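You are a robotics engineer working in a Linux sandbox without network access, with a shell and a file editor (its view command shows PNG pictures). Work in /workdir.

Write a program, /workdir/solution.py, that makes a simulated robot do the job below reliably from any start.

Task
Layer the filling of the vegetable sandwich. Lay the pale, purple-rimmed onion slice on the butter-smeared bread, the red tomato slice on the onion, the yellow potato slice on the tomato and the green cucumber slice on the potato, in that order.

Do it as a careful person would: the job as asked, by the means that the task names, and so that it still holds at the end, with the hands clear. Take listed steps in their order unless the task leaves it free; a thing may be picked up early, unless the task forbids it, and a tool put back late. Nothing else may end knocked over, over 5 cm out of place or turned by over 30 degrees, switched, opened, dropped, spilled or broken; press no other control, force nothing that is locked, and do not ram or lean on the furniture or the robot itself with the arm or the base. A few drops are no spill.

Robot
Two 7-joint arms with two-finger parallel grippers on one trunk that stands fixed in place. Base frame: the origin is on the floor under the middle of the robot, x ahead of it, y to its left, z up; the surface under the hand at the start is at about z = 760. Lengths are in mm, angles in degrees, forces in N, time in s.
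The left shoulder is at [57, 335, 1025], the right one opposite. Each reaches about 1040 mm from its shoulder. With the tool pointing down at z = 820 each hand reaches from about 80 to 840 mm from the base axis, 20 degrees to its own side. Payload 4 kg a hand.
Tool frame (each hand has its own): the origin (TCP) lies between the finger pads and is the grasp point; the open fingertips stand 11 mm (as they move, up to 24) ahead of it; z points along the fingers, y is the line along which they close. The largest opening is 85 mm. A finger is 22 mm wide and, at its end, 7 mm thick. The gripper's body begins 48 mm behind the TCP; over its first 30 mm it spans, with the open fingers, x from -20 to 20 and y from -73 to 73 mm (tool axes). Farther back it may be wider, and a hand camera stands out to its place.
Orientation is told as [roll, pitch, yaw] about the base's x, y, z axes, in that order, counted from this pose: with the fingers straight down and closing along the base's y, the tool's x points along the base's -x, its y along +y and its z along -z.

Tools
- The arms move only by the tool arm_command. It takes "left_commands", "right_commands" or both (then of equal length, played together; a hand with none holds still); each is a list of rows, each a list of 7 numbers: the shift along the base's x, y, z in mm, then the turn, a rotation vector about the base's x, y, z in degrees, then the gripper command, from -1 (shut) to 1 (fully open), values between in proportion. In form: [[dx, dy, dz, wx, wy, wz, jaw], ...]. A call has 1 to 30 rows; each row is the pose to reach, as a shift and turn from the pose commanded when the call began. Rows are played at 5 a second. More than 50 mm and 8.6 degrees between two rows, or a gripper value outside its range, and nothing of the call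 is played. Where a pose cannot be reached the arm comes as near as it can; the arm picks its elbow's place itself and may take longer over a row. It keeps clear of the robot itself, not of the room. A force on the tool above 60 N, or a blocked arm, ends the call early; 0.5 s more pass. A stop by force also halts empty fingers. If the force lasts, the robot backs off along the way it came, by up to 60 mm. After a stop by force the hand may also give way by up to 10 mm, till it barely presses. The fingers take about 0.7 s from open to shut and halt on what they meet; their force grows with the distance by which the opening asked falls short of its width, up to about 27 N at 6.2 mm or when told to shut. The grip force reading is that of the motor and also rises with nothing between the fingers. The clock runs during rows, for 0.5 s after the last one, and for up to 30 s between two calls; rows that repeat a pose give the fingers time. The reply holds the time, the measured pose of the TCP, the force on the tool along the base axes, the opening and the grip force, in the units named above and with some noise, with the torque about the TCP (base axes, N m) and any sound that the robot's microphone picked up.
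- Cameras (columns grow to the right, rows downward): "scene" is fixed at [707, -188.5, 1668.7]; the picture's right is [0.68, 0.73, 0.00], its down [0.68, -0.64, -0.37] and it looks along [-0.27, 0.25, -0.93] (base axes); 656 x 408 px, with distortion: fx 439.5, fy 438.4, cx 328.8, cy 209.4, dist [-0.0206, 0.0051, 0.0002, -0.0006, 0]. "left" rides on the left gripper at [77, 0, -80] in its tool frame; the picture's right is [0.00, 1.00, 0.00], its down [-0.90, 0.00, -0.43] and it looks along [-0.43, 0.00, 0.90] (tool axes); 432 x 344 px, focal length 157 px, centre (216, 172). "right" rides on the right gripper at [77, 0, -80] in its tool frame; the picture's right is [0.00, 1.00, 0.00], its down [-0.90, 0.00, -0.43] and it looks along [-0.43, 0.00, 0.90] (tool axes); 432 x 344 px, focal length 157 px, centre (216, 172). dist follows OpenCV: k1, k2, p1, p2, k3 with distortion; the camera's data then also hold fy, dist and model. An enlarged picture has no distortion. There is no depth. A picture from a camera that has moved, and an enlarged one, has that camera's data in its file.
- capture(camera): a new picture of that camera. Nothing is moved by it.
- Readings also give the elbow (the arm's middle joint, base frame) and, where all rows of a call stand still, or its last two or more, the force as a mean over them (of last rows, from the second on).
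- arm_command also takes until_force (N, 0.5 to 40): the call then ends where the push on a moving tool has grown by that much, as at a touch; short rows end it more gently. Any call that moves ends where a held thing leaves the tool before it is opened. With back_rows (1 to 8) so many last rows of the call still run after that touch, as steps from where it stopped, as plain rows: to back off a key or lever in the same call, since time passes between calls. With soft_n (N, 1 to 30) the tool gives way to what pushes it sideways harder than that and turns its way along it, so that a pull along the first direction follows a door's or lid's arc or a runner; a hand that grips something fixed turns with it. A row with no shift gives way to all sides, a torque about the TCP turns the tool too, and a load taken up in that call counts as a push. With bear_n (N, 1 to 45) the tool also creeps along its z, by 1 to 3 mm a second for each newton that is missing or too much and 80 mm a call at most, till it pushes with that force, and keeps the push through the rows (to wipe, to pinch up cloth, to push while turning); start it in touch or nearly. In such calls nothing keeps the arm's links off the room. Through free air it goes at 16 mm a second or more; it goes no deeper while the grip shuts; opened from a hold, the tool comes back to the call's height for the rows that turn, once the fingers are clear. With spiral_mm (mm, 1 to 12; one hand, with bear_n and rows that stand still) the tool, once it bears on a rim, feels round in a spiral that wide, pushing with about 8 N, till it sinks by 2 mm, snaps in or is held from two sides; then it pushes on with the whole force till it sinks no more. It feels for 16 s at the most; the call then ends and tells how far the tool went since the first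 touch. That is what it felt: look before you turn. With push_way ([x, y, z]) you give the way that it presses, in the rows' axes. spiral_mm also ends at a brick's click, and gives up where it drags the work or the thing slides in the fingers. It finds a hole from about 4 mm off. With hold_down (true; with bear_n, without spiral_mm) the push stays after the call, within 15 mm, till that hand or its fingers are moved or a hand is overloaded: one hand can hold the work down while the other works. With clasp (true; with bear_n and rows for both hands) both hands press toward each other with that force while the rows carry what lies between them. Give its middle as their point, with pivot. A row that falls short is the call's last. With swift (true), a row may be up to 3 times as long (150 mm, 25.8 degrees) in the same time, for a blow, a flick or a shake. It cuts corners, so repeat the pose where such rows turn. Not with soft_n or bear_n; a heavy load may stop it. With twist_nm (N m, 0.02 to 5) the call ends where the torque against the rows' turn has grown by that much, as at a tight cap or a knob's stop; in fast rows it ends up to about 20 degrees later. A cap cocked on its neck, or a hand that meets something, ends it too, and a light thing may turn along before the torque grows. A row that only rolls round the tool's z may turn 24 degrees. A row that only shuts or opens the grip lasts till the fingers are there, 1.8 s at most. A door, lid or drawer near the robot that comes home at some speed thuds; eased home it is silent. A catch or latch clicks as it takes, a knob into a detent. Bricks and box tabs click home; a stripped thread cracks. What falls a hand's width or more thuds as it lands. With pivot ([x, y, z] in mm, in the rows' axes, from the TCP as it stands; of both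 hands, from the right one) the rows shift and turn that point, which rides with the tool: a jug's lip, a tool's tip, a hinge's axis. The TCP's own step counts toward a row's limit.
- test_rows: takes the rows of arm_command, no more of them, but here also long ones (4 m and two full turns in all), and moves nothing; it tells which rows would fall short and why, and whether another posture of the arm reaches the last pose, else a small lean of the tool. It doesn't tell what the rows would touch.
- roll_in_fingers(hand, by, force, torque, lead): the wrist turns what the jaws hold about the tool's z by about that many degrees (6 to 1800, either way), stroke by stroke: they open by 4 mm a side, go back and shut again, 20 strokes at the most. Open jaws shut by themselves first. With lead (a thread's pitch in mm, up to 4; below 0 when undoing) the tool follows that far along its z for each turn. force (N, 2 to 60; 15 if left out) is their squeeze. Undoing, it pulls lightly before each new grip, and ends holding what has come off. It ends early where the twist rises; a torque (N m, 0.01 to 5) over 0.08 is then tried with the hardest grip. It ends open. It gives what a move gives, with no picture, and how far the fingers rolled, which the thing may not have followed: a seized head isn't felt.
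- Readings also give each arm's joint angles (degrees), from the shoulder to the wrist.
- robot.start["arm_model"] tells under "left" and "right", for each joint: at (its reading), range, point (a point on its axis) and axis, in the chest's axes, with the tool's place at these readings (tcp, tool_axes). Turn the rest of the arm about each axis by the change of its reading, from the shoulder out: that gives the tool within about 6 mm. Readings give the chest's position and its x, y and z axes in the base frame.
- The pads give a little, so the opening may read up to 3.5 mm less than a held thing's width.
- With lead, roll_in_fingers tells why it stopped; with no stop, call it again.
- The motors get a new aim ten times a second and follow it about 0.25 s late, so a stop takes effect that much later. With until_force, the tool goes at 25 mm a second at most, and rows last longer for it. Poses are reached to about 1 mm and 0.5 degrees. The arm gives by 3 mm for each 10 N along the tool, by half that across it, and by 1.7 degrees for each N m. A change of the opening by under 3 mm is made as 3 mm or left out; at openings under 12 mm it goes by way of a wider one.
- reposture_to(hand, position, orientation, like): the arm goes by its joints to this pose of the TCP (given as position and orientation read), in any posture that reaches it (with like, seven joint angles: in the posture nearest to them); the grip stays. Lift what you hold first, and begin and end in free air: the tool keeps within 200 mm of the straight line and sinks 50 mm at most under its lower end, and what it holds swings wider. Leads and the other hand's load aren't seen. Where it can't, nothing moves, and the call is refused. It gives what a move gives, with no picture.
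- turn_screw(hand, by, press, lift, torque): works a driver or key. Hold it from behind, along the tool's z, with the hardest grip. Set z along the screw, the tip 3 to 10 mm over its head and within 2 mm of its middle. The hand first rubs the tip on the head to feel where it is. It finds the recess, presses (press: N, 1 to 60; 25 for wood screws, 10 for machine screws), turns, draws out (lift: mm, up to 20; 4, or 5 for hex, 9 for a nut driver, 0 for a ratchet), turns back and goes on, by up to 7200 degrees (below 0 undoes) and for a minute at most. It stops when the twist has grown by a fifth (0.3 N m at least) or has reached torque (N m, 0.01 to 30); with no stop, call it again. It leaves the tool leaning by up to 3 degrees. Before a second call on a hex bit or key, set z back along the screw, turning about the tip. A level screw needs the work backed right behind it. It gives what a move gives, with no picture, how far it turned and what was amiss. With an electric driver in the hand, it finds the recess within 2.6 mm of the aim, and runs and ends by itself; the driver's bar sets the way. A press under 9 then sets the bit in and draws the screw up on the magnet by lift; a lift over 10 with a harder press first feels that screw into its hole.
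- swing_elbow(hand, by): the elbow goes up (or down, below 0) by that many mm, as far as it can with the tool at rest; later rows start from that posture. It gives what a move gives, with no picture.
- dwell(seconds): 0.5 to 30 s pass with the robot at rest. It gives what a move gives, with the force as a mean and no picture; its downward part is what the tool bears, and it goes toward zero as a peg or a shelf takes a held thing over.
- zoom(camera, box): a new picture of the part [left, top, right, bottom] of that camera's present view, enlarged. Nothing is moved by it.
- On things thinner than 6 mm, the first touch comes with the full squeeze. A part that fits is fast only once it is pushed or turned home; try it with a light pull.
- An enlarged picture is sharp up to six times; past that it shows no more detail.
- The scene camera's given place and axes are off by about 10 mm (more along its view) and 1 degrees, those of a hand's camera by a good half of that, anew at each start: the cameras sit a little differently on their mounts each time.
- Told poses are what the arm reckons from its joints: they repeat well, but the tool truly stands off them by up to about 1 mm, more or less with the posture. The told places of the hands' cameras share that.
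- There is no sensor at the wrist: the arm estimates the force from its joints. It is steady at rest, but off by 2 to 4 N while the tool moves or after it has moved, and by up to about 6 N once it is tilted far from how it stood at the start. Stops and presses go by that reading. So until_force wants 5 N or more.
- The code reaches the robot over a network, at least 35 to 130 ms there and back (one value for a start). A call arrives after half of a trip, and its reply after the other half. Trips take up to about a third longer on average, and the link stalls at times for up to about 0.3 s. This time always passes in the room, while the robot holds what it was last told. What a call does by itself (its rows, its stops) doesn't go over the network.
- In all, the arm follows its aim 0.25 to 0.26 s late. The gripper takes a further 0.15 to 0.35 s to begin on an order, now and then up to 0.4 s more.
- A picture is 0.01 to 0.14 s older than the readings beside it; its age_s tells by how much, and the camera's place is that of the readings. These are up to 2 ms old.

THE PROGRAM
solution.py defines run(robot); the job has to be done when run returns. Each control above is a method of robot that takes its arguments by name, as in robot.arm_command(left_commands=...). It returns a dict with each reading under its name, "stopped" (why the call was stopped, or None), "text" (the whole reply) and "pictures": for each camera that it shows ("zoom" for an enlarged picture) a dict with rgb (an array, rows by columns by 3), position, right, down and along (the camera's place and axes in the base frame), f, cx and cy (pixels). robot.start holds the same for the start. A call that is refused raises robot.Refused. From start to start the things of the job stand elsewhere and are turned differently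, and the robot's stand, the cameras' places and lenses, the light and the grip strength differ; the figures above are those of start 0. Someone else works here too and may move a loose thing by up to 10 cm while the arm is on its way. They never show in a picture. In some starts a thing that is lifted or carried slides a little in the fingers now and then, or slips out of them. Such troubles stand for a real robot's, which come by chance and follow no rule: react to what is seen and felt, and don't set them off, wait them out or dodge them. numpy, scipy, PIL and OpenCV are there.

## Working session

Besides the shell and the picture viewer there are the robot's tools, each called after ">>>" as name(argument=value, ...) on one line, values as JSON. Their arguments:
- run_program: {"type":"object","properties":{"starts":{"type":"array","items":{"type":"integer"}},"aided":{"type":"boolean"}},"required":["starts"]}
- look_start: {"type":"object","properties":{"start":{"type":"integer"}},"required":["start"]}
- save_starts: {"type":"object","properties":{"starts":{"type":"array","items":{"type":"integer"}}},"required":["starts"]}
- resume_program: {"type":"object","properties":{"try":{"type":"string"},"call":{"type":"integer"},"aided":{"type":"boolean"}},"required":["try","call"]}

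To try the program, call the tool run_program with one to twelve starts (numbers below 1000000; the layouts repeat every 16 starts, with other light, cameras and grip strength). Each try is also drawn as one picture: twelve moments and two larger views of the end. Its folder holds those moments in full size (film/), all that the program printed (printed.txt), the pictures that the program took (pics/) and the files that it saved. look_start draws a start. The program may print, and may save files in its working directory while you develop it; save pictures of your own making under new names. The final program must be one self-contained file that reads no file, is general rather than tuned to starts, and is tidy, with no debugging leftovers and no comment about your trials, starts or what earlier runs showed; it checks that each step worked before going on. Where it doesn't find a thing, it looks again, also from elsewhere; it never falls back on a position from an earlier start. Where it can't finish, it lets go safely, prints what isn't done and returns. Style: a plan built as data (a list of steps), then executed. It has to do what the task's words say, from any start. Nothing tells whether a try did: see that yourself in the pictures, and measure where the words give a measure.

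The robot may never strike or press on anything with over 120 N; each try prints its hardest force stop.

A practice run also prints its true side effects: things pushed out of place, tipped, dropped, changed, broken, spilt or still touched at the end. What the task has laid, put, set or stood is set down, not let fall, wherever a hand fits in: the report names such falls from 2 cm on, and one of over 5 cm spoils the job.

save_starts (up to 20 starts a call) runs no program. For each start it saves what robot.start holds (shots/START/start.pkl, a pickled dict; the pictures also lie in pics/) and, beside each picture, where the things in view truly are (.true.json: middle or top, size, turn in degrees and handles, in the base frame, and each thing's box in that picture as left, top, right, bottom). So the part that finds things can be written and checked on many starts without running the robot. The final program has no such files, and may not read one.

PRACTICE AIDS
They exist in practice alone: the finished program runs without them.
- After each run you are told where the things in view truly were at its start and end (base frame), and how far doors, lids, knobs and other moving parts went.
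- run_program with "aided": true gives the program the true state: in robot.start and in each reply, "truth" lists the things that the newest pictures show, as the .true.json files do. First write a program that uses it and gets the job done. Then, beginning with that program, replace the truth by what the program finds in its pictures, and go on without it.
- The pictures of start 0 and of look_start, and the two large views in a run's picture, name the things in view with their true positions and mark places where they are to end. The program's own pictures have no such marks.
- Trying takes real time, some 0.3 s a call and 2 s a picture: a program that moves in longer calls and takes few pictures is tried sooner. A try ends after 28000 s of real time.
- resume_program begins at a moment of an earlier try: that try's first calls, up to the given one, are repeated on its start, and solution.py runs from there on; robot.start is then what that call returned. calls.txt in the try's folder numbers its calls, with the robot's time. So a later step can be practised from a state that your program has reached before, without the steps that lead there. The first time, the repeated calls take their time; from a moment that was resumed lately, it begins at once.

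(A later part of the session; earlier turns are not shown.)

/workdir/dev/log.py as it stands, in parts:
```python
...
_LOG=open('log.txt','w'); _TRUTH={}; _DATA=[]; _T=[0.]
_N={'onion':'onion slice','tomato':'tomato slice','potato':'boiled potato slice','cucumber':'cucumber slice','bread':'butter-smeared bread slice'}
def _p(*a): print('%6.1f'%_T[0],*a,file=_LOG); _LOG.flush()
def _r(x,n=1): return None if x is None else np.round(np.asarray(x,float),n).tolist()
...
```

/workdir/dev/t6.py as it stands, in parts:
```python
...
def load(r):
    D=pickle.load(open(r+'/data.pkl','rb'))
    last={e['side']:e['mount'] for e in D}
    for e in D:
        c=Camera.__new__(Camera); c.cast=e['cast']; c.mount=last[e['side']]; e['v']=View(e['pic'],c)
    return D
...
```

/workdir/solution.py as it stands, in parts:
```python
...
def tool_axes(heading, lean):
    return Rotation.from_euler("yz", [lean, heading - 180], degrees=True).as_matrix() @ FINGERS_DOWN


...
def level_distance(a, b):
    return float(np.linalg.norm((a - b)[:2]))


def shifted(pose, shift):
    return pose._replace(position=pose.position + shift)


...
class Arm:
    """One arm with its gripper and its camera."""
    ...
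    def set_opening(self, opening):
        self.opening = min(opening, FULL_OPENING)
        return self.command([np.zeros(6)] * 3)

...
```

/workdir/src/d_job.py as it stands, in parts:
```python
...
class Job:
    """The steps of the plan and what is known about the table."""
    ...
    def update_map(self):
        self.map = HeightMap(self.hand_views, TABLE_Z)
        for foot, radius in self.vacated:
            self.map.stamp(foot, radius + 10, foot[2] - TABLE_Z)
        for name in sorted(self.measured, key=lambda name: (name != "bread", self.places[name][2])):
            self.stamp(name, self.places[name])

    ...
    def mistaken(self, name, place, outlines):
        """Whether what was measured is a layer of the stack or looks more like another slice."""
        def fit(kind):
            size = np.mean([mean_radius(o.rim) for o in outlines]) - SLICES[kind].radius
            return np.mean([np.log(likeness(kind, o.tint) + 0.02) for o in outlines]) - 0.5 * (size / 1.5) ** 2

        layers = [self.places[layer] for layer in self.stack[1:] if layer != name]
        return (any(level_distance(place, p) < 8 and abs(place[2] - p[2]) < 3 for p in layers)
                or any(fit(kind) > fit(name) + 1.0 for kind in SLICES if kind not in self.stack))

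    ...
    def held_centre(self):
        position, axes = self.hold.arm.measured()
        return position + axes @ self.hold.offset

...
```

```bash
cd /workdir && python3 - <<'E'
s=open('src/d_job.py').read()
s=s.replace('''        """Whether what was measured is a layer of the stack or looks more like another slice."""''','''        """Whether what was measured is no clean slice, is a layer of the stack or looks more like another slice."""''')
s=s.replace('''        return (any(level_distance(place, p) < 8 and abs(place[2] - p[2]) < 3 for p in layers)
''','''        ragged = np.mean([o.support for o in outlines]) < 0.92 and min(o.lopsided for o in outlines) > 0.2
        return (ragged or any(level_distance(place, p) < 8 and abs(place[2] - p[2]) < 3 for p in layers)
''')
open('src/d_job.py','w').write(s)
import json,glob
L={}
for k in range(16):
    T=json.load(open(glob.glob(f'shots/{k}/pics/*scene.true.json')[0])); T=T if isinstance(T,list) else T['things']
    L[k]={t['name']:t['centre'][:2] for t in T if t['name'] in('onion slice','tomato slice','cucumber slice','boiled potato slice')}
open('dev/layouts.py','w').write('\n_LAY='+repr(L)+'\n')
E
cat > dev/faults.py <<'E'

# ======================= fault injection (practice only)
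_F={}; _J=[None]
def _layout():
    return min(_LAY,key=lambda k:np.mean([np.hypot(*(np.array(_TRUTH[n]['centre'][:2])-p)) for n,p in _LAY[k].items() if n in _TRUTH] or [999]))
def _take(name,*kinds):
    f=_F.get(name)
    if f and f[0] in kinds:
        del _F[name]; _p('## FAULT',name,f); return f
def _drop(a):
    o=a.opening; a.set_opening(o+12); a.set_opening(o+12); a.set_opening(o)
_init=Job.__init__
def _i(s,r):
    _init(s,r); _J[0]=s; k=_layout(); _F.update(_PLANF(k)); _p('layout',k,_F)
Job.__init__=_i
_follow=Arm.follow; _PH=[None]
def _f2(a,poses,**k):
    j=_J[0]
    if j and j.hold and j.hold.arm is a and _PH[0]:
        f=_take(j.hold.name,_PH[0])
        if f:
            n=max(1,int(round(f[1]*len(poses)))); _follow(a,poses[:n]); _drop(a); _p('   dropped at',_r(j.held_centre()))
            return 'the held thing left the tool' if f[2] else (_follow(a,poses[n:],**k) if poses[n:] else None)
    return _follow(a,poses,**k)
Arm.follow=_f2
def _phase(name,ph):
    f=getattr(Job,name)
    def g(s,*a):
        old=_PH[0]; _PH[0]=ph
        try: return f(s,*a)
        finally: _PH[0]=old
    setattr(Job,name,g)
_phase('pick','lift'); _phase('carry','carry'); _phase('set_down','set')
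_find=Job.find
def _fi(s,name):
    f=_take(name,'lead')
    if f: s.places[name]=s.places[name]+[*f[1],0]
    a,p=_find(s,name); f=_take(name,'moved')
    if f: p=p._replace(centre=p.centre+[*f[1],0]); s.places[name]=p.centre; s.update_map()
    return a,p
Job.find=_fi
_close=Job.close_on
def _cl(s,a,name,g,w):
    f=_take(name,'late')
    if f:
        d=tool_axes(g.heading,0)@[*f[1],0]; g=shifted(g,d); s.places[name]=s.places[name]+d
    return _close(s,a,name,g,w)
Job.close_on=_cl
_lay=Job.lay
def _la(s,name):
    f=_take(name,'stack')
    if f:
        for n in s.stack: s.places[n]=s.places[n]+[*f[1],0]
    return _lay(s,name)
Job.lay=_la
_sd=Job.set_down
def _s2(s,foot,h):
    f=_take(s.hold.name,'askew')
    return _sd(s,foot+[*f[1],0] if f else foot,h)
Job.set_down=_s2
E
cat > dev/plan.py <<'E'

_T1=[('lift',1.0,True),('carry',.3,True),('carry',.6,True),('carry',.8,True),('carry',1.0,True),('set',.5,True),('carry',.5,False),
     ('lead',(70,-70)),('moved',(-30,50)),('late',(0,50)),('stack',(-60,50)),('askew',(10,8)),('set',.25,True)]
def _PLANF(k): return {n:_T1[(k+5*i)%13] for i,n in enumerate(LAYERS[1:]) if (i+k)%2==0}
E
cat > build.sh <<'E'
#!/bin/bash
cd /workdir
case "$1" in
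 final) cat src/*.py > solution.py;;
 faults) cat src/*.py dev/log.py dev/layouts.py dev/plan.py dev/faults.py > solution.py;;
 *) cat src/*.py dev/log.py > solution.py;;
esac
python3 -m py_compile solution.py && wc -l solution.py
E
cp -r src keep/src_019; ./build.sh faults; python3 -c "
LAYERS=['b','onion','tomato','potato','cucumber']
exec(open('dev/plan.py').read())
for k in range(16): print(k,_PLANF(k))"
```

```text
1264 solution.py
0 {'onion': ('lift', 1.0, True), 'potato': ('stack', (-60, 50))}
1 {'tomato': ('carry', 0.5, False), 'cucumber': ('carry', 0.8, True)}
2 {'onion': ('carry', 0.6, True), 'potato': ('set', 0.25, True)}
3 {'tomato': ('moved', (-30, 50)), 'cucumber': ('set', 0.5, True)}
4 {'onion': ('carry', 1.0, True), 'potato': ('carry', 0.3, True)}
5 {'tomato': ('stack', (-60, 50)), 'cucumber': ('lead', (70, -70))}
6 {'onion': ('carry', 0.5, False), 'potato': ('carry', 0.8, True)}
7 {'tomato': ('set', 0.25, True), 'cucumber': ('late', (0, 50))}
8 {'onion': ('moved', (-30, 50)), 'potato': ('set', 0.5, True)}
9 {'tomato': ('carry', 0.3, True), 'cucumber': ('askew', (10, 8))}
10 {'onion': ('stack', (-60, 50)), 'potato': ('lead', (70, -70))}
11 {'tomato': ('carry', 0.8, True), 'cucumber': ('lift', 1.0, True)}
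12 {'onion': ('set', 0.25, True), 'potato': ('late', (0, 50))}
13 {'tomato': ('set', 0.5, True), 'cucumber': ('carry', 0.6, True)}
14 {'onion': ('carry', 0.3, True), 'potato': ('askew', (10, 8))}
15 {'tomato': ('lead', (70, -70)), 'cucumber': ('carry', 1.0, True)}
```

>>> run_program(starts=[320,321,322,323,324,325,326,327,328,329], aided=true)

```text
start 320: the program ran to its end; ended at 509 s after 357 calls; force stops 0; side effects: none; picture: runs/019_start320/film.png
truly, at the start (base frame, mm): onion slice middle [714.0, 34.0, 764.0], turned -94.0 degrees; butter-smeared bread slice middle [462.0, -33.0, 786.0]; tomato slice middle [595.0, 128.0, 764.0], turned -18.0 degrees; boiled potato slice middle [424.0, 117.0, 764.0], turned -96.0 degrees; cucumber slice middle [796.0, -19.0, 763.0], turned 112.0 degrees; steel butter spoon middle [453.0, -231.0, 766.0], turned 77.0 degrees; bread slice middle [448.0, -38.0, 773.0]; speckled side plate middle [446.0, -41.0, 769.0], turned -90.0 degrees; steel plate of salad slices middle [490.0, 405.0, 769.0], turned -90.0 degrees; tomato ketchup bottle flip lid middle [825.0, -350.0, 960.0], turned to -0.0 degrees (shut 0.0, open 150.0); tiny steel salt bowl middle [802.0, -255.0, 774.0], turned -90.0 degrees; tomato ketchup bottle middle [825.0, -350.0, 858.0], turned -98.0 degrees; small steel dip bowl middle [838.0, -150.0, 778.0], turned -90.0 degrees; block of soft butter middle [785.0, 261.0, 777.0]; steel butter dish middle [785.0, 260.0, 767.0], turned -90.0 degrees; bread slice middle [762.0, 468.0, 786.0]
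truly, at the end (base frame, mm): onion slice middle [460.0, -32.0, 795.0], turned -140.0 degrees; butter-smeared bread slice middle [462.0, -33.0, 785.0]; tomato slice middle [461.0, -33.0, 803.0], turned -89.0 degrees; boiled potato slice middle [462.0, -33.0, 812.0], turned -114.0 degrees; cucumber slice middle [461.0, -34.0, 819.0], turned 46.0 degrees; lunch box lid middle [680.0, -523.0, 827.0], turned to -0.0 degrees (shut 0.0, open 105.0); steel plate of salad slices middle [490.0, 405.0, 769.0], turned -90.0 degrees; lunch box middle [680.0, -520.0, 782.0], turned -2.0 degrees; steel plate of onion and potato middle [490.0, 660.0, 769.0], turned -90.0 degrees; bread slice middle [762.0, 468.0, 786.0]; bread slice middle [759.0, 470.0, 773.0]; plate of spare bread middle [760.0, 470.0, 769.0], turned -50.0 degrees; sandwich press lid middle [557.0, -795.0, 853.0], turned to -0.0 degrees (shut 0.0, open 100.0); tomato ketchup bottle middle [825.0, -350.0, 858.0], turned -98.0 degrees; steel butter spoon middle [453.0, -231.0, 766.0], turned 77.0 degrees; dial middle [840.0, -480.0, 808.0], turned to 0.0 degrees (shut 0.0, open 355.0)
truly, parts that move: tomato ketchup bottle flip lid turns from 0 (shut) to 150 (open) degrees: -0 at the start, -0 to -0 on the way, -0 at the end; lunch box lid turns from 0 (shut) to 105 (open) degrees: -0 at the start, -0 to -0 on the way, -0 at the end; dial turns from 0 (shut) to 355 (open) degrees: 0 at the start, 0 to 0 on the way, 0 at the end; sandwich press lid turns from 0 (shut) to 100 (open) degrees: -0 at the start, -0 to -0 on the way, -0 at the end
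pick onion: the onion is not in the fingers
lay potato: the tomato has moved
Done: onion, tomato, potato and cucumber lie on the buttered bread in that order.

start 321: the program ran to its end; ended at 987 s after 749 calls; force stops 0; side effects: none; picture: runs/019_start321/film.png
truly, at the start (base frame, mm): onion slice middle [733.0, -97.0, 764.0], turned -50.0 degrees; butter-smeared bread slice middle [462.0, -83.0, 786.0]; tomato slice middle [671.0, 103.0, 764.0], turned 160.0 degrees; boiled potato slice middle [384.0, 130.0, 764.0], turned 73.0 degrees; cucumber slice middle [473.0, 47.0, 763.0], turned 156.0 degrees; steel plate of salad slices middle [490.0, 355.0, 769.0], turned -90.0 degrees; sandwich press lid middle [557.0, -845.0, 853.0], turned to -0.0 degrees (shut 0.0, open 100.0); sandwich press middle [534.0, -845.0, 794.0], turned 90.0 degrees; lunch box lid middle [680.0, -573.0, 827.0], turned to -0.0 degrees (shut 0.0, open 105.0); bread slice middle [762.0, 418.0, 786.0]; bread slice middle [759.0, 420.0, 773.0]; block of soft butter middle [785.0, 211.0, 777.0]; plate of spare bread middle [760.0, 420.0, 769.0], turned -50.0 degrees; lunch box middle [680.0, -570.0, 782.0], turned -2.0 degrees; steel butter dish middle [785.0, 210.0, 767.0], turned -90.0 degrees; steel plate of onion and potato middle [490.0, 610.0, 769.0], turned -90.0 degrees
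truly, at the end (base frame, mm): onion slice middle [467.0, -83.0, 795.0], turned -35.0 degrees; butter-smeared bread slice middle [469.0, -85.0, 785.0]; tomato slice middle [469.0, -84.0, 803.0], turned 16.0 degrees; boiled potato slice middle [469.0, -85.0, 811.0], turned 68.0 degrees; cucumber slice middle [469.0, -86.0, 819.0], turned -11.0 degrees; lunch box lid middle [680.0, -573.0, 827.0], turned to -0.0 degrees (shut 0.0, open 105.0); steel plate of salad slices middle [490.0, 355.0, 769.0], turned -90.0 degrees; steel plate of onion and potato middle [490.0, 610.0, 769.0], turned -90.0 degrees; tomato ketchup bottle flip lid middle [825.0, -400.0, 960.0], turned to -0.0 degrees (shut 0.0, open 150.0); lunch box middle [680.0, -570.0, 782.0], turned -2.0 degrees; bread slice middle [762.0, 418.0, 786.0]; steel butter spoon middle [453.0, -281.0, 766.0], turned 77.0 degrees; bread slice middle [759.0, 420.0, 773.0]; tomato ketchup bottle middle [825.0, -400.0, 858.0], turned -98.0 degrees; plate of spare bread middle [760.0, 420.0, 769.0], turned -50.0 degrees; steel chutney spoon middle [762.0, 571.0, 766.0], turned -6.0 degrees
truly, parts that move: sandwich press lid turns from 0 (shut) to 100 (open) degrees: -0 at the start, -0 to -0 on the way, -0 at the end; lunch box lid turns from 0 (shut) to 105 (open) degrees: -0 at the start, -0 to -0 on the way, -0 at the end; tomato ketchup bottle flip lid turns from 0 (shut) to 150 (open) degrees: -0 at the start, -0 to -0 on the way, -0 at the end
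lay tomato: the tomato is not in the fingers
lay cucumber: the cucumber is not in the fingers
pick cucumber: the cucumber is not in the fingers
pick cucumber: the cucumber is not in the fingers
check cucumber: the cucumber does not lie squarely on the potato
check cucumber: the cucumber does not lie squarely on the potato
check cucumber: the cucumber does not lie squarely on the potato
check cucumber: the cucumber does not lie squarely on the potato
check cucumber: the cucumber does not lie squarely on the potato
Done: onion, tomato, potato and cucumber lie on the buttered bread in that order.

start 322: the program ran to its end; ended at 710 s after 518 calls; force stops 0; side effects: none; picture: runs/019_start322/film.png
truly, at the start (base frame, mm): onion slice middle [665.0, -105.0, 764.0], turned -64.0 degrees; butter-smeared bread slice middle [462.0, -33.0, 786.0]; tomato slice middle [403.0, 172.0, 764.0], turned -12.0 degrees; boiled potato slice middle [538.0, 187.0, 764.0], turned -71.0 degrees; cucumber slice middle [683.0, -10.0, 763.0], turned -66.0 degrees; steel butter spoon middle [453.0, -231.0, 766.0], turned 77.0 degrees; steel plate of salad slices middle [490.0, 405.0, 769.0], turned -90.0 degrees; bread slice middle [448.0, -38.0, 773.0]; speckled side plate middle [446.0, -41.0, 769.0], turned -90.0 degrees; tomato ketchup bottle flip lid middle [825.0, -350.0, 960.0], turned to -0.0 degrees (shut 0.0, open 150.0); block of soft butter middle [785.0, 261.0, 777.0]; bread slice middle [762.0, 468.0, 786.0]; tiny steel salt bowl middle [802.0, -255.0, 774.0], turned -90.0 degrees; steel butter dish middle [785.0, 260.0, 767.0], turned -90.0 degrees; tomato ketchup bottle middle [825.0, -350.0, 858.0], turned -98.0 degrees; bread slice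 middle [759.0, 470.0, 773.0]
truly, at the end (base frame, mm): onion slice middle [462.0, -32.0, 795.0], turned 73.0 degrees; butter-smeared bread slice middle [462.0, -33.0, 785.0]; tomato slice middle [463.0, -31.0, 803.0], turned -20.0 degrees; boiled potato slice middle [461.0, -32.0, 811.0], turned -47.0 degrees; cucumber slice middle [461.0, -32.0, 819.0], turned -79.0 degrees; lunch box lid middle [680.0, -523.0, 827.0], turned to -0.0 degrees (shut 0.0, open 105.0); steel plate of salad slices middle [490.0, 405.0, 769.0], turned -90.0 degrees; lunch box middle [680.0, -520.0, 782.0], turned -2.0 degrees; steel plate of onion and potato middle [490.0, 660.0, 769.0], turned -90.0 degrees; bread slice middle [762.0, 468.0, 786.0]; bread slice middle [759.0, 470.0, 773.0]; plate of spare bread middle [760.0, 470.0, 769.0], turned -50.0 degrees; sandwich press lid middle [557.0, -795.0, 853.0], turned to -0.0 degrees (shut 0.0, open 100.0); tomato ketchup bottle middle [825.0, -350.0, 858.0], turned -98.0 degrees; steel butter spoon middle [453.0, -231.0, 766.0], turned 77.0 degrees; dial middle [840.0, -480.0, 808.0], turned to 0.0 degrees (shut 0.0, open 355.0)
truly, parts that move: tomato ketchup bottle flip lid turns from 0 (shut) to 150 (open) degrees: -0 at the start, -0 to -0 on the way, -0 at the end; lunch box lid turns from 0 (shut) to 105 (open) degrees: -0 at the start, -0 to -0 on the way, -0 at the end; sandwich press lid turns from 0 (shut) to 100 (open) degrees: -0 at the start, -0 to -0 on the way, -0 at the end; dial turns from 0 (shut) to 355 (open) degrees: 0 at the start, 0 to 0 on the way, 0 at the end
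lay onion: the onion is not in the fingers
lay potato: the potato is not in the fingers
lay potato: the potato is not in the fingers
Done: onion, tomato, potato and cucumber lie on the buttered bread in that order.

start 323: the program ran to its end; ended at 1337 s after 1069 calls; force stops 0; side effects: none; picture: runs/019_start323/film.png
truly, at the start (base frame, mm): onion slice middle [608.0, -349.0, 764.0], turned -57.0 degrees; butter-smeared bread slice middle [512.0, -33.0, 786.0]; tomato slice middle [722.0, 277.0, 764.0], turned 95.0 degrees; boiled potato slice middle [459.0, 101.0, 764.0], turned -31.0 degrees; cucumber slice middle [817.0, -3.0, 763.0], turned 96.0 degrees; steel butter spoon middle [503.0, -231.0, 766.0], turned 77.0 degrees; bread slice middle [498.0, -38.0, 773.0]; speckled side plate middle [496.0, -41.0, 769.0], turned -90.0 degrees; tomato ketchup bottle flip lid middle [875.0, -350.0, 960.0], turned to -0.0 degrees (shut 0.0, open 150.0); steel plate of salad slices middle [540.0, 405.0, 769.0], turned -90.0 degrees; tiny steel salt bowl middle [852.0, -255.0, 774.0], turned -90.0 degrees; tomato ketchup bottle middle [875.0, -350.0, 858.0], turned -98.0 degrees; small steel dip bowl middle [888.0, -150.0, 778.0], turned -90.0 degrees; lunch box lid middle [730.0, -523.0, 827.0], turned to -0.0 degrees (shut 0.0, open 105.0)
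truly, at the end (base frame, mm): onion slice middle [509.0, -32.0, 795.0], turned -20.0 degrees; butter-smeared bread slice middle [510.0, -32.0, 785.0]; tomato slice middle [510.0, -32.0, 803.0], turned 72.0 degrees; boiled potato slice middle [511.0, -33.0, 812.0], turned 11.0 degrees; cucumber slice middle [484.0, 27.0, 785.0], turned 15.0 degrees; steel plate of salad slices middle [540.0, 405.0, 769.0], turned -90.0 degrees; lunch box lid middle [730.0, -523.0, 827.0], turned to -0.0 degrees (shut 0.0, open 105.0); steel plate of onion and potato middle [540.0, 660.0, 769.0], turned -90.0 degrees; lunch box middle [730.0, -520.0, 782.0], turned -2.0 degrees; sandwich press lid middle [607.0, -795.0, 853.0], turned to -0.0 degrees (shut 0.0, open 100.0); tomato ketchup bottle flip lid middle [875.0, -350.0, 960.0], turned to -0.0 degrees (shut 0.0, open 150.0); sandwich press switch middle [721.0, -685.0, 788.0], turned to -7.0 degrees (shut -7.0, open 7.0); steel butter spoon middle [503.0, -231.0, 766.0], turned 77.0 degrees; bread slice middle [812.0, 468.0, 786.0]; bread slice middle [809.0, 470.0, 773.0]; plate of spare bread middle [810.0, 470.0, 769.0], turned -50.0 degrees
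truly, parts that move: tomato ketchup bottle flip lid turns from 0 (shut) to 150 (open) degrees: -0 at the start, -0 to -0 on the way, -0 at the end; lunch box lid turns from 0 (shut) to 105 (open) degrees: -0 at the start, -0 to -0 on the way, -0 at the end; sandwich press lid turns from 0 (shut) to 100 (open) degrees: -0 at the start, -0 to -0 on the way, -0 at the end; sandwich press switch turns from -7 (shut) to 7 (open) degrees: -7 at the start, -7 to -7 on the way, -7 at the end; dial turns from 0 (shut) to 355 (open) degrees: 0 at the start, 0 to 0 on the way, 0 at the end
pick tomato: the tomato has moved
lay cucumber: the cucumber is not in the fingers
pick cucumber: the cucumber is not in the fingers
pick cucumber: the fingers did not meet the cucumber
pick cucumber: the cucumber is not in the fingers
pick cucumber: the fingers did not meet the cucumber
pick cucumber: the fingers did not meet the cucumber
lay cucumber: the cucumber is not in the fingers
pick cucumber: the cucumber is not where it was expected
pick cucumber: the cucumber is not where it was expected
pick cucumber: the cucumber is not where it was expected
pick cucumber: the cucumber is not where it was expected
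pick cucumber: the cucumber is not where it was expected
pick cucumber: the cucumber is not where it was expected
pick cucumber: the cucumber is not where it was expected
Not done: the cucumber is not laid

start 324: the program ran to its end; ended at 765 s after 549 calls; force stops 0; side effects: none; picture: runs/019_start324/film.png
truly, at the start (base frame, mm): onion slice middle [688.0, -210.0, 764.0], turned -137.0 degrees; butter-smeared bread slice middle [462.0, -33.0, 786.0]; tomato slice middle [692.0, 32.0, 764.0], turned -23.0 degrees; boiled potato slice middle [454.0, 85.0, 764.0], turned -177.0 degrees; cucumber slice middle [529.0, 153.0, 763.0], turned 153.0 degrees; sandwich press lid middle [557.0, -795.0, 853.0], turned to -0.0 degrees (shut 0.0, open 100.0); sandwich press middle [534.0, -795.0, 794.0], turned 90.0 degrees; steel plate of salad slices middle [490.0, 405.0, 769.0], turned -90.0 degrees; bread slice middle [448.0, -38.0, 773.0]; speckled side plate middle [446.0, -40.0, 769.0], turned -90.0 degrees; lunch box lid middle [680.0, -523.0, 827.0], turned to -0.0 degrees (shut 0.0, open 105.0); block of soft butter middle [785.0, 261.0, 777.0]; steel butter dish middle [785.0, 260.0, 767.0], turned -90.0 degrees; sandwich press cord middle [347.0, -962.0, 795.0]; lunch box middle [680.0, -520.0, 782.0], turned -2.0 degrees; steel bowl of green chutney middle [828.0, 100.0, 782.0], turned -90.0 degrees
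truly, at the end (base frame, mm): onion slice middle [467.0, -31.0, 795.0], turned 177.0 degrees; butter-smeared bread slice middle [462.0, -32.0, 785.0]; tomato slice middle [468.0, -33.0, 803.0], turned -99.0 degrees; boiled potato slice middle [466.0, -35.0, 812.0], turned -153.0 degrees; cucumber slice middle [468.0, -35.0, 819.0], turned 123.0 degrees; lunch box lid middle [680.0, -523.0, 827.0], turned to -0.0 degrees (shut 0.0, open 105.0); steel plate of salad slices middle [490.0, 405.0, 769.0], turned -90.0 degrees; lunch box middle [680.0, -520.0, 782.0], turned -2.0 degrees; steel plate of onion and potato middle [490.0, 660.0, 769.0], turned -90.0 degrees; bread slice middle [762.0, 468.0, 786.0]; bread slice middle [759.0, 470.0, 773.0]; plate of spare bread middle [760.0, 470.0, 769.0], turned -50.0 degrees; sandwich press lid middle [557.0, -795.0, 853.0], turned to -0.0 degrees (shut 0.0, open 100.0); tomato ketchup bottle middle [825.0, -350.0, 858.0], turned -98.0 degrees; steel butter spoon middle [453.0, -231.0, 766.0], turned 77.0 degrees; dial middle [840.0, -480.0, 808.0], turned to 0.0 degrees (shut 0.0, open 355.0)
truly, parts that move: sandwich press lid turns from 0 (shut) to 100 (open) degrees: -0 at the start, -0 to -0 on the way, -0 at the end; lunch box lid turns from 0 (shut) to 105 (open) degrees: -0 at the start, -0 to -0 on the way, -0 at the end; dial turns from 0 (shut) to 355 (open) degrees: 0 at the start, 0 to 0 on the way, 0 at the end; tomato ketchup bottle flip lid turns from 0 (shut) to 150 (open) degrees: -0 at the start, -0 to -0 on the way, -0 at the end; sandwich press switch turns from -7 (shut) to 7 (open) degrees: -7 at the start, -7 to -7 on the way, -7 at the end
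lay onion: the right arm was stopped: the held thing left the tool
lay onion: the onion is not in the fingers
pick onion: the onion does not show from enough sides
pick onion: the onion is not where it was expected
pick onion: the onion is not where it was expected
pick onion: the onion is not where it was expected
pick onion: the views of the onion do not agree
pick onion: the onion is not where it was expected
pick onion: the onion is not in the fingers
pick onion: the views of the onion do not agree
lay potato: the potato is not in the fingers
Done: onion, tomato, potato and cucumber lie on the buttered bread in that order.

start 325: the program ran to its end; ended at 497 s after 328 calls; force stops 0; side effects: none; picture: runs/019_start325/film.png
truly, at the start (base frame, mm): onion slice middle [591.0, -216.0, 764.0], turned -60.0 degrees; butter-smeared bread slice middle [462.0, 17.0, 786.0]; tomato slice middle [737.0, 50.0, 764.0], turned 80.0 degrees; boiled potato slice middle [673.0, 338.0, 764.0], turned 73.0 degrees; cucumber slice middle [594.0, -91.0, 763.0], turned 4.0 degrees; steel butter spoon middle [453.0, -181.0, 766.0], turned 77.0 degrees; bread slice middle [448.0, 12.0, 773.0]; speckled side plate middle [446.0, 9.0, 769.0], turned -90.0 degrees; steel plate of salad slices middle [490.0, 455.0, 769.0], turned -90.0 degrees; block of soft butter middle [785.0, 311.0, 777.0]; steel butter dish middle [785.0, 310.0, 767.0], turned -90.0 degrees; steel bowl of green chutney middle [828.0, 150.0, 782.0], turned -90.0 degrees; tomato ketchup bottle flip lid middle [825.0, -300.0, 960.0], turned to -0.0 degrees (shut 0.0, open 150.0)
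truly, at the end (base frame, mm): onion slice middle [460.0, 18.0, 795.0], turned -11.0 degrees; butter-smeared bread slice middle [462.0, 17.0, 786.0]; tomato slice middle [461.0, 17.0, 803.0], turned 40.0 degrees; boiled potato slice middle [460.0, 15.0, 811.0], turned -76.0 degrees; cucumber slice middle [460.0, 17.0, 819.0], turned 11.0 degrees; lunch box lid middle [680.0, -473.0, 827.0], turned to -0.0 degrees (shut 0.0, open 105.0); steel plate of salad slices middle [490.0, 455.0, 769.0], turned -90.0 degrees; lunch box middle [680.0, -470.0, 782.0], turned -2.0 degrees; sandwich press lid middle [557.0, -745.0, 853.0], turned to -0.0 degrees (shut 0.0, open 100.0); bread slice middle [762.0, 518.0, 786.0]; steel plate of onion and potato middle [490.0, 710.0, 769.0], turned -90.0 degrees; bread slice middle [759.0, 520.0, 773.0]; sandwich press middle [534.0, -745.0, 794.0], turned 90.0 degrees; plate of spare bread middle [760.0, 520.0, 769.0], turned -50.0 degrees; dial middle [840.0, -430.0, 808.0], turned to 0.0 degrees (shut 0.0, open 355.0); tomato ketchup bottle middle [825.0, -300.0, 858.0], turned -98.0 degrees
truly, parts that move: tomato ketchup bottle flip lid turns from 0 (shut) to 150 (open) degrees: -0 at the start, -0 to -0 on the way, -0 at the end; lunch box lid turns from 0 (shut) to 105 (open) degrees: -0 at the start, -0 to -0 on the way, -0 at the end; sandwich press lid turns from 0 (shut) to 100 (open) degrees: -0 at the start, -0 to -0 on the way, -0 at the end; dial turns from 0 (shut) to 355 (open) degrees: 0 at the start, 0 to 0 on the way, 0 at the end; sandwich press switch turns from -7 (shut) to 7 (open) degrees: -7 at the start, -7 to -7 on the way, -7 at the end
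lay tomato: the onion has moved
Done: onion, tomato, potato and cucumber lie on the buttered bread in that order.

start 326: the program ran to its end; ended at 1180 s after 933 calls; force stops 0; side effects: none; picture: runs/019_start326/film.png
truly, at the start (base frame, mm): onion slice middle [581.0, -93.0, 764.0], turned -117.0 degrees; butter-smeared bread slice middle [462.0, -33.0, 786.0]; tomato slice middle [415.0, 200.0, 764.0], turned -158.0 degrees; boiled potato slice middle [415.0, 102.0, 764.0], turned 47.0 degrees; cucumber slice middle [567.0, 114.0, 763.0], turned 109.0 degrees; steel plate of salad slices middle [490.0, 405.0, 769.0], turned -90.0 degrees; steel butter spoon middle [453.0, -231.0, 766.0], turned 77.0 degrees; bread slice middle [448.0, -38.0, 773.0]; speckled side plate middle [446.0, -41.0, 769.0], turned -90.0 degrees; block of soft butter middle [785.0, 261.0, 777.0]; bread slice middle [762.0, 468.0, 786.0]; steel butter dish middle [785.0, 260.0, 767.0], turned -90.0 degrees; bread slice middle [759.0, 470.0, 773.0]; plate of spare bread middle [760.0, 470.0, 769.0], turned -50.0 degrees; tiny steel salt bowl middle [802.0, -255.0, 774.0], turned -90.0 degrees; tomato ketchup bottle middle [825.0, -350.0, 858.0], turned -98.0 degrees
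truly, at the end (base frame, mm): onion slice middle [461.0, -34.0, 795.0], turned 89.0 degrees; butter-smeared bread slice middle [461.0, -31.0, 785.0]; tomato slice middle [459.0, -29.0, 803.0], turned -83.0 degrees; boiled potato slice middle [461.0, -34.0, 811.0], turned 157.0 degrees; cucumber slice middle [462.0, -34.0, 819.0], turned 100.0 degrees; lunch box lid middle [680.0, -523.0, 827.0], turned to -0.0 degrees (shut 0.0, open 105.0); steel plate of salad slices middle [490.0, 405.0, 769.0], turned -90.0 degrees; lunch box middle [680.0, -520.0, 782.0], turned -2.0 degrees; steel plate of onion and potato middle [490.0, 660.0, 769.0], turned -90.0 degrees; bread slice middle [762.0, 468.0, 786.0]; bread slice middle [759.0, 470.0, 773.0]; plate of spare bread middle [760.0, 470.0, 769.0], turned -50.0 degrees; sandwich press lid middle [557.0, -795.0, 853.0], turned to -0.0 degrees (shut 0.0, open 100.0); tomato ketchup bottle middle [825.0, -350.0, 858.0], turned -98.0 degrees; steel butter spoon middle [453.0, -231.0, 766.0], turned 77.0 degrees; dial middle [840.0, -480.0, 808.0], turned to 0.0 degrees (shut 0.0, open 355.0)
truly, parts that move: lunch box lid turns from 0 (shut) to 105 (open) degrees: -0 at the start, -0 to -0 on the way, -0 at the end; sandwich press lid turns from 0 (shut) to 100 (open) degrees: -0 at the start, -0 to -0 on the way, -0 at the end; dial turns from 0 (shut) to 355 (open) degrees: 0 at the start, 0 to 0 on the way, 0 at the end; tomato ketchup bottle flip lid turns from 0 (shut) to 150 (open) degrees: -0 at the start, -0 to -0 on the way, -0 at the end
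lay onion: the onion is not in the fingers
lay potato: the potato is not in the fingers
pick potato: the views of the potato do not agree
pick potato: the potato is not in the fingers
pick potato: the potato is not where it was expected
pick potato: the potato is not where it was expected
pick potato: the potato is not in the fingers
pick potato: the potato does not show from enough sides
pick potato: the potato is not where it was expected
pick potato: the fingers did not meet the potato
pick potato: the potato does not show from enough sides
Done: onion, tomato, potato and cucumber lie on the buttered bread in that order.

start 327: the program ran to its end; ended at 625 s after 480 calls; force stops 0; side effects: none; picture: runs/019_start327/film.png
truly, at the start (base frame, mm): onion slice middle [652.0, -626.0, 764.0], turned -59.0 degrees; butter-smeared bread slice middle [586.0, -349.0, 786.0]; tomato slice middle [794.0, -384.0, 764.0], turned -36.0 degrees; boiled potato slice middle [712.0, -398.0, 764.0], turned 138.0 degrees; cucumber slice middle [749.0, -611.0, 763.0], turned -173.0 degrees; steel butter spoon middle [440.0, -484.0, 766.0], turned 32.0 degrees; bread slice middle [573.0, -344.0, 773.0]; speckled side plate middle [570.0, -344.0, 769.0], turned -135.0 degrees; tomato ketchup bottle flip lid middle [619.0, -831.0, 960.0], turned to -0.0 degrees (shut 0.0, open 150.0); lunch box lid middle [394.0, -850.0, 827.0], turned to -0.0 degrees (shut 0.0, open 105.0); tomato ketchup bottle middle [619.0, -831.0, 858.0], turned -143.0 degrees
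truly, at the end (base frame, mm): onion slice middle [570.0, -353.0, 796.0], turned -53.0 degrees; butter-smeared bread slice middle [586.0, -348.0, 786.0]; tomato slice middle [517.0, -331.0, 785.0], turned -34.0 degrees; boiled potato slice middle [712.0, -398.0, 764.0], turned 138.0 degrees; cucumber slice middle [749.0, -611.0, 763.0], turned -173.0 degrees; steel butter spoon middle [440.0, -484.0, 766.0], turned 32.0 degrees; bread slice middle [573.0, -342.0, 773.0]; speckled side plate middle [570.0, -344.0, 769.0], turned -135.0 degrees; tomato ketchup bottle flip lid middle [619.0, -831.0, 960.0], turned to -0.0 degrees (shut 0.0, open 150.0); tiny steel salt bowl middle [670.0, -747.0, 774.0], turned -135.0 degrees; tomato ketchup bottle middle [619.0, -831.0, 858.0], turned -143.0 degrees; small steel dip bowl middle [769.0, -699.0, 778.0], turned -135.0 degrees
truly, parts that move: tomato ketchup bottle flip lid turns from 0 (shut) to 150 (open) degrees: -0 at the start, -0 to -0 on the way, -0 at the end; lunch box lid turns from 0 (shut) to 105 (open) degrees: -0 at the start, -0 to -0 on the way, -0 at the end; dial turns from 0 (shut) to 355 (open) degrees: 0 at the start, 0 to 0 on the way, 0 at the end
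lay tomato: the right arm was stopped: the held thing left the tool
lay tomato: the tomato is not in the fingers
pick tomato: the tomato is not in the fingers
pick tomato: the views of the tomato do not agree
pick tomato: the tomato is not where it was expected
pick tomato: the views of the tomato do not agree
pick tomato: the tomato is not where it was expected
pick tomato: the views of the tomato do not agree
pick tomato: the tomato is not where it was expected
pick tomato: the views of the tomato do not agree
pick tomato: the fingers did not meet the tomato
pick tomato: the views of the tomato do not agree
pick tomato: the tomato is not where it was expected
pick tomato: the views of the tomato do not agree
Not done: the tomato is not laid, the potato is not laid, the cucumber is not laid

start 328: the program ran to its end; ended at 777 s after 570 calls; force stops 0; side effects: none; picture: runs/019_start328/film.png
truly, at the start (base frame, mm): onion slice middle [810.0, -53.0, 764.0], turned 111.0 degrees; butter-smeared bread slice middle [462.0, -83.0, 786.0]; tomato slice middle [590.0, 156.0, 764.0], turned -96.0 degrees; boiled potato slice middle [583.0, -66.0, 764.0], turned -90.0 degrees; cucumber slice middle [835.0, -126.0, 763.0], turned -13.0 degrees; steel butter spoon middle [453.0, -281.0, 766.0], turned 77.0 degrees; bread slice middle [448.0, -88.0, 773.0]; speckled side plate middle [446.0, -90.0, 769.0], turned -90.0 degrees; steel plate of salad slices middle [490.0, 355.0, 769.0], turned -90.0 degrees; block of soft butter middle [785.0, 211.0, 777.0]; steel butter dish middle [785.0, 210.0, 767.0], turned -90.0 degrees; tomato ketchup bottle flip lid middle [825.0, -400.0, 960.0], turned to -0.0 degrees (shut 0.0, open 150.0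); tiny steel salt bowl middle [802.0, -305.0, 774.0], turned -90.0 degrees; bread slice middle [762.0, 418.0, 786.0]; small steel dip bowl middle [838.0, -200.0, 778.0], turned -90.0 degrees; bread slice middle [759.0, 420.0, 773.0]
truly, at the end (base frame, mm): onion slice middle [462.0, -81.0, 795.0], turned 140.0 degrees; butter-smeared bread slice middle [462.0, -85.0, 785.0]; tomato slice middle [462.0, -83.0, 803.0], turned -116.0 degrees; boiled potato slice middle [459.0, -85.0, 811.0], turned -15.0 degrees; cucumber slice middle [460.0, -84.0, 818.0], turned 116.0 degrees; lunch box lid middle [680.0, -573.0, 827.0], turned to -0.0 degrees (shut 0.0, open 105.0); steel plate of salad slices middle [490.0, 355.0, 769.0], turned -90.0 degrees; steel plate of onion and potato middle [490.0, 610.0, 769.0], turned -90.0 degrees; tomato ketchup bottle flip lid middle [825.0, -400.0, 960.0], turned to -0.0 degrees (shut 0.0, open 150.0); lunch box middle [680.0, -570.0, 782.0], turned -2.0 degrees; steel butter spoon middle [453.0, -281.0, 766.0], turned 77.0 degrees; bread slice middle [762.0, 418.0, 786.0]; bread slice middle [759.0, 420.0, 773.0]; tomato ketchup bottle middle [825.0, -400.0, 858.0], turned -98.0 degrees; plate of spare bread middle [760.0, 420.0, 769.0], turned -50.0 degrees; steel chutney spoon middle [762.0, 571.0, 766.0], turned -6.0 degrees
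truly, parts that move: tomato ketchup bottle flip lid turns from 0 (shut) to 150 (open) degrees: -0 at the start, -0 to -0 on the way, -0 at the end; lunch box lid turns from 0 (shut) to 105 (open) degrees: -0 at the start, -0 to -0 on the way, -0 at the end; sandwich press switch turns from -7 (shut) to 7 (open) degrees: -7 at the start, -7 to -7 on the way, -7 at the end; dial turns from 0 (shut) to 355 (open) degrees: 0 at the start, 0 to 0 on the way, 0 at the end; sandwich press lid turns from 0 (shut) to 100 (open) degrees: -0 at the start, -0 to -0 on the way, -0 at the end
pick onion: the onion has moved
lay potato: the potato is not in the fingers
pick potato: the views of the potato do not agree
pick potato: the potato is not in the fingers
pick potato: the potato is not in the fingers
pick potato: the views of the potato do not agree
Done: onion, tomato, potato and cucumber lie on the buttered bread in that order.

start 329: the program ran to its end; ended at 614 s after 436 calls; force stops 0; side effects: none; picture: runs/019_start329/film.png
truly, at the start (base frame, mm): onion slice middle [708.0, -264.0, 764.0], turned -35.0 degrees; butter-smeared bread slice middle [462.0, -33.0, 786.0]; tomato slice middle [615.0, 226.0, 764.0], turned 21.0 degrees; boiled potato slice middle [602.0, 80.0, 764.0], turned -98.0 degrees; cucumber slice middle [682.0, 125.0, 763.0], turned 102.0 degrees; sandwich press lid middle [557.0, -795.0, 853.0], turned to -0.0 degrees (shut 0.0, open 100.0); steel plate of salad slices middle [490.0, 405.0, 769.0], turned -90.0 degrees; sandwich press middle [534.0, -795.0, 794.0], turned 90.0 degrees; bread slice middle [448.0, -38.0, 773.0]; speckled side plate middle [446.0, -41.0, 769.0], turned -90.0 degrees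; block of soft butter middle [785.0, 261.0, 777.0]; steel butter dish middle [785.0, 260.0, 767.0], turned -90.0 degrees; lunch box lid middle [680.0, -523.0, 827.0], turned to -0.0 degrees (shut 0.0, open 105.0); sandwich press switch middle [671.0, -685.0, 788.0], turned to -7.0 degrees (shut -7.0, open 7.0); steel bowl of green chutney middle [828.0, 100.0, 782.0], turned -90.0 degrees; lunch box middle [680.0, -520.0, 782.0], turned -2.0 degrees
truly, at the end (base frame, mm): onion slice middle [459.0, -33.0, 795.0], turned -34.0 degrees; butter-smeared bread slice middle [462.0, -33.0, 785.0]; tomato slice middle [460.0, -31.0, 803.0], turned 55.0 degrees; boiled potato slice middle [459.0, -33.0, 811.0], turned -96.0 degrees; cucumber slice middle [460.0, -33.0, 819.0], turned 107.0 degrees; lunch box lid middle [680.0, -523.0, 827.0], turned to -0.0 degrees (shut 0.0, open 105.0); steel plate of salad slices middle [490.0, 405.0, 769.0], turned -90.0 degrees; lunch box middle [680.0, -520.0, 782.0], turned -2.0 degrees; steel plate of onion and potato middle [490.0, 660.0, 769.0], turned -90.0 degrees; tomato ketchup bottle flip lid middle [825.0, -350.0, 960.0], turned to -0.0 degrees (shut 0.0, open 150.0); bread slice middle [762.0, 468.0, 786.0]; sandwich press switch middle [671.0, -685.0, 788.0], turned to -7.0 degrees (shut -7.0, open 7.0); bread slice middle [759.0, 470.0, 773.0]; plate of spare bread middle [760.0, 470.0, 769.0], turned -50.0 degrees; sandwich press lid middle [557.0, -795.0, 853.0], turned to -0.0 degrees (shut 0.0, open 100.0); tomato ketchup bottle middle [825.0, -350.0, 858.0], turned -98.0 degrees
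truly, parts that move: sandwich press lid turns from 0 (shut) to 100 (open) degrees: -0 at the start, -0 to -0 on the way, -0 at the end; lunch box lid turns from 0 (shut) to 105 (open) degrees: -0 at the start, -0 to -0 on the way, -0 at the end; sandwich press switch turns from -7 (shut) to 7 (open) degrees: -7 at the start, -7 to -7 on the way, -7 at the end; tomato ketchup bottle flip lid turns from 0 (shut) to 150 (open) degrees: -0 at the start, -0 to -0 on the way, -0 at the end; dial turns from 0 (shut) to 355 (open) degrees: 0 at the start, 0 to 0 on the way, 0 at the end
lay tomato: the tomato is not in the fingers
check cucumber: the cucumber does not lie squarely on the potato
Done: onion, tomato, potato and cucumber lie on the buttered bread in that order.
```

```bash
cd /workdir && show(){ echo "#### $1"; awk "/## FAULT $2/{f=1} f" runs/019_start$1/log.txt | grep -vE "jaw |carry top|== (pick|lay)" | sed -E "s/'err', //; s/'grad', //; s/ cam z.*//" | cut -c1-150 | head -$3; }; show 321 cucumber 48; show 323 cucumber 40; show 327 tomato 36
```

```text
#### 321
 498.1 ## FAULT cucumber ('carry', 0.8, True)
 506.0    dropped at [422.4, -31.8, 826.2]
 511.1 !! the cucumber is not in the fingers
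 513.1  sight left cucumber [416.4, -19.3, 766.0] err [-2.6, 1.7, -26.0]
 518.5  measure cucumber ([417.3, -20.6, 782.0], [-1.7, 0.4, -10.0], [-0.11, 0.17], [33.6, 35.6])
 518.5  grasp left cucumber turn -13 lean -11 tilt -11
 537.1    PINCH True vision 35.1 asked 38.1 read 38.9 gf 0.1
 545.7 !! the cucumber is not in the fingers
 548.2  sight left cucumber [416.9, -20.5, 782.0] err [-2.1, 1.5, -9.0]
 553.8    tri 3 [417.1, -20.6, 782.4] miss 1.02
 553.8    tri 3 [417.2, -20.7, 782.3] miss 1.00
 553.8    tri 3 [417.2, -20.8, 782.2] miss 0.96
 553.8  measure cucumber ([417.2, -20.8, 782.2], [-1.8, 1.2, -8.8], [0.1, -0.0], [33.2, 35.1])
 553.8  grasp left cucumber turn 60 lean 0 tilt 0
 573.5    PINCH True vision 33.2 asked 36.2 read 37.0 gf 0.4
 580.6 !! the cucumber is not in the fingers
 584.4  sight left cucumber [416.2, -20.4, 782.2] err [-0.8, 0.6, -10.8]
 590.0  measure cucumber ([416.3, -20.2, 781.2], [-0.7, 0.8, -11.8], [-0.13, 0.27], [34.0, 35.8])
 590.0  grasp left cucumber turn -21 lean -17 tilt -17
 637.5    PINCH True vision 35.0 asked 36.5 read 37.0 gf 0.7
 640.8    hold [0.1, 0.6, 19.7] err [-1.6, 0.8, -5.3] gf 0.8 w 37.0 tilt 168
 643.6    hold [-0.8, 0.5, 19.7] err [-1.0, 2.0, -5.3] gf 1.1 w 37.0 tilt 169
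 650.0    set down at [468.5, -86.4, 813.7] err [0.5, -0.4, -2.3]
 650.0 == check cucumber try 0
 652.8  sight left cucumber [469.4, -89.2, 821.7] err [-0.6, -0.2, -0.3]
 658.4  measure cucumber ([469.3, -88.8, 820.8], [-0.7, 0.2, -1.2], [0.03, 0.01], [34.1, 36.1])
 658.4 !! the cucumber does not lie squarely on the potato
 662.0  sight left cucumber [469.6, -88.9, 820.8] err [-0.4, 0.1, -1.2]
 667.7  measure cucumber ([469.2, -88.9, 821.3], [-0.8, 0.1, -0.7], [0.03, -0.02], [34.5, 35.9])
 667.7  grasp left cucumber turn -50 lean 0 tilt 0
 695.8    PINCH True vision 35.0 asked 37.0 read 37.3 gf 0.9
 697.7    hold [-0.9, 0.8, 18.5] err [-0.5, 0.3, -0.4] gf 0.8 w 37.3 tilt 179
 701.0    hold [-1.3, 1.3, 18.5] err [-1.2, 0.5, -1.1] gf 0.9 w 37.3 tilt 179
 707.4    set down at [467.8, -85.6, 813.7] err [-0.2, -0.6, -2.3]
 707.4 == check cucumber try 1
 711.0  sight left cucumber [467.8, -86.9, 821.3] err [-1.2, -0.9, -0.7]
 716.6  measure cucumber ([468.3, -86.8, 820.7], [-0.7, -0.8, -1.3], [0.03, -0.02], [34.4, 36.7])
 716.6 !! the cucumber does not lie squarely on the potato
 720.3  sight left cucumber [467.9, -86.8, 820.7] err [-1.1, -0.8, -1.3]
 726.0  measure cucumber ([468.3, -86.8, 821.0], [-0.7, -0.8, -1.0], [0.05, 0.03], [33.9, 36.9])
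 726.0  grasp left cucumber turn -80 lean 0 tilt 0
 757.7    PINCH True vision 35.2 asked 37.2 read 37.6 gf 0.9
 759.6    hold [-1.7, -0.4, 18.7] err [0.4, 0.9, -0.9] gf 0.6 w 37.6 tilt 180
 763.4    hold [-2.1, 0.2, 18.7] err [-0.9, 0.6, -0.6] gf 0.6 w 37.6 tilt 180
 769.7    set down at [468.1, -85.6, 813.7] err [0.1, -0.6, -2.3]
 769.7 == check cucumber try 2
 772.6  sight left cucumber [468.5, -88.2, 821.3] err [-0.5, -2.2, -0.7]
 778.3    tri 3 [469.0, -87.5, 822.0] miss 0.88
#### 323
 461.3 ## FAULT cucumber ('set', 0.5, True)
 466.8    dropped at [511.2, -9.5, 835.5]
 471.9 !! the cucumber is not in the fingers
 477.4  sight left cucumber [487.8, 38.8, 766.0] err [-0.2, 0.8, -27.0]
 482.8    tri 3 [487.8, 39.0, 785.1] miss 0.77
 482.8    tri 3 [487.8, 38.9, 786.6] miss 0.87
 482.8  measure cucumber ([487.8, 38.9, 786.6], [-0.2, 0.9, -6.4], [0.2, -0.04], [34.1, 37.1])
 482.8  grasp left cucumber turn 22 lean 11 tilt 11
 514.0    PINCH True vision 36.9 asked 39.4 read 39.1 gf 0.2
 522.4 !! the cucumber is not in the fingers
 524.6  sight left cucumber [487.0, 37.9, 786.6] err [-1.0, -0.1, -10.4]
 530.1    tri 3 [487.5, 38.5, 786.2] miss 1.23
 530.1    tri 3 [487.3, 37.8, 787.1] miss 1.27
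 530.1    tri 3 [487.4, 37.7, 787.5] miss 1.26
 530.1  measure cucumber ([487.4, 37.7, 787.5], [-0.6, -0.3, -9.5], [0.23, -0.11], [33.7, 36.0])
 530.1  grasp left cucumber turn 9 lean 14 tilt 14
 704.9    PINCH False vision 35.7 asked 31.2 read 31.3 gf 0.5
 707.8 !! the fingers did not meet the cucumber
 710.4  sight left cucumber [483.0, 36.8, 787.5] err [0.0, 1.8, -7.5]
 715.9    tri 3 [483.2, 36.5, 782.5] miss 1.08
 715.9    tri 3 [483.1, 36.4, 782.3] miss 1.07
 715.9  measure cucumber ([483.1, 36.4, 782.3], [0.1, 1.4, -12.7], [0.02, 0.15], [33.3, 35.9])
 715.9  grasp left cucumber turn -64 lean -9 tilt -9
 770.6    PINCH True vision 34.2 asked 35.7 read 35.6 gf 0.6
 778.8 !! the cucumber is not in the fingers
 782.2  sight left cucumber [481.5, 36.5, 782.3] err [-0.5, 1.5, -12.7]
 787.8    tri 3 [481.9, 36.7, 784.0] miss 1.01
 787.8    tri 3 [482.1, 36.2, 784.5] miss 1.37
 787.8    tri 3 [482.2, 36.2, 784.6] miss 1.37
 787.8  measure cucumber ([482.2, 36.2, 784.6], [0.2, 1.2, -10.4], [0.22, -0.07], [33.7, 35.8])
 787.8  grasp left cucumber turn 17 lean 13 tilt 13
 970.3    PINCH False vision 35.3 asked 30.8 read 31.3 gf 0.3
 973.2 !! the fingers did not meet the cucumber
 975.4  sight left cucumber [475.6, 33.3, 784.6] err [-0.4, 1.3, -8.4]
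 981.2    tri 3 [476.1, 34.3, 786.3] miss 0.83
 981.2    tri 3 [476.3, 33.3, 785.1] miss 1.38
 981.2    tri 3 [476.0, 33.3, 785.3] miss 0.92
 981.2  measure cucumber ([476.0, 33.3, 785.3], [0.0, 1.3, -7.7], [0.2, -0.12], [32.8, 36.0])
 981.2  grasp left cucumber turn 6 lean 13 tilt 13
1144.0    PINCH False vision 36.0 asked 31.5 read 31.5 gf 0.1
#### 327
 211.3 ## FAULT tomato ('set', 0.25, True)
 216.6    dropped at [548.1, -351.9, 824.9]
 216.6    hold [-2.9, -0.0, 15.3] err [4.7, 0.9, 13.9] gf 0.1 w 47.6 tilt 12
 216.6 !! the right arm was stopped: the held thing left the tool
 223.8 !! the tomato is not in the fingers
 228.1  sight right tomato [541.5, -351.8, 804.0] err [-1.5, 1.2, -7.0]
 233.3  measure tomato ([541.6, -352.0, 802.8], [-1.4, 1.0, -8.2], [0.18, 0.02], [47.2, 51.2])
 233.3  grasp right tomato turn 8 lean 10 tilt 10
 279.2    PINCH True vision 47.3 asked 47.3 read 47.6 gf 0.4
 287.4 !! the tomato is not in the fingers
 289.5  sight right tomato [511.4, -340.7, 802.8] err [-4.6, 2.3, -7.2]
 294.8    tri 3 [512.9, -341.0, 797.1] miss 1.85
 294.8    tri 3 [512.2, -340.6, 798.4] miss 2.25
 294.8    tri 3 [512.2, -340.6, 798.5] miss 2.27
 294.8 !! the views of the tomato do not agree
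 297.7  sight right tomato [511.5, -340.4, 802.8] err [-4.5, 2.6, -7.2]
 303.0    tri 3 [515.1, -342.7, 790.2] miss 2.91
 303.0    tri 2 [514.4, -341.9, 792.4] miss 2.14
 303.0    tri 2 [514.2, -341.5, 793.7] miss 2.13
 303.0 !! the tomato is not where it was expected
 305.5  sight right tomato [512.2, -341.2, 802.8] err [-3.8, 1.8, -7.2]
 310.8    tri 3 [512.7, -340.7, 795.2] miss 3.22
 310.8    tri 3 [512.3, -341.1, 793.9] miss 3.31
 310.8    tri 3 [512.4, -341.2, 793.5] miss 3.40
 310.8 !! the views of the tomato do not agree
 313.3  sight right tomato [511.9, -340.5, 802.8] err [-4.1, 2.5, -7.2]
 318.7    tri 3 [512.9, -341.0, 796.6] miss 1.71
 318.7    tri 3 [512.2, -341.0, 796.9] miss 2.40
 318.7    tri 3 [512.3, -341.0, 796.8] miss 2.37
 318.7 !! the tomato is not where it was expected
 321.6  sight right tomato [511.6, -340.9, 802.8] err [-4.4, 2.1, -7.2]
 327.0    tri 3 [515.9, -345.6, 783.2] miss 6.07
 327.0    tri 3 [515.2, -343.3, 789.7] miss 2.51
 327.0    tri 2 [514.4, -342.0, 792.7] miss 2.06
 327.0 !! the views of the tomato do not agree
 329.4  sight right tomato [511.6, -340.4, 802.8] err [-4.4, 2.6, -7.2]
```

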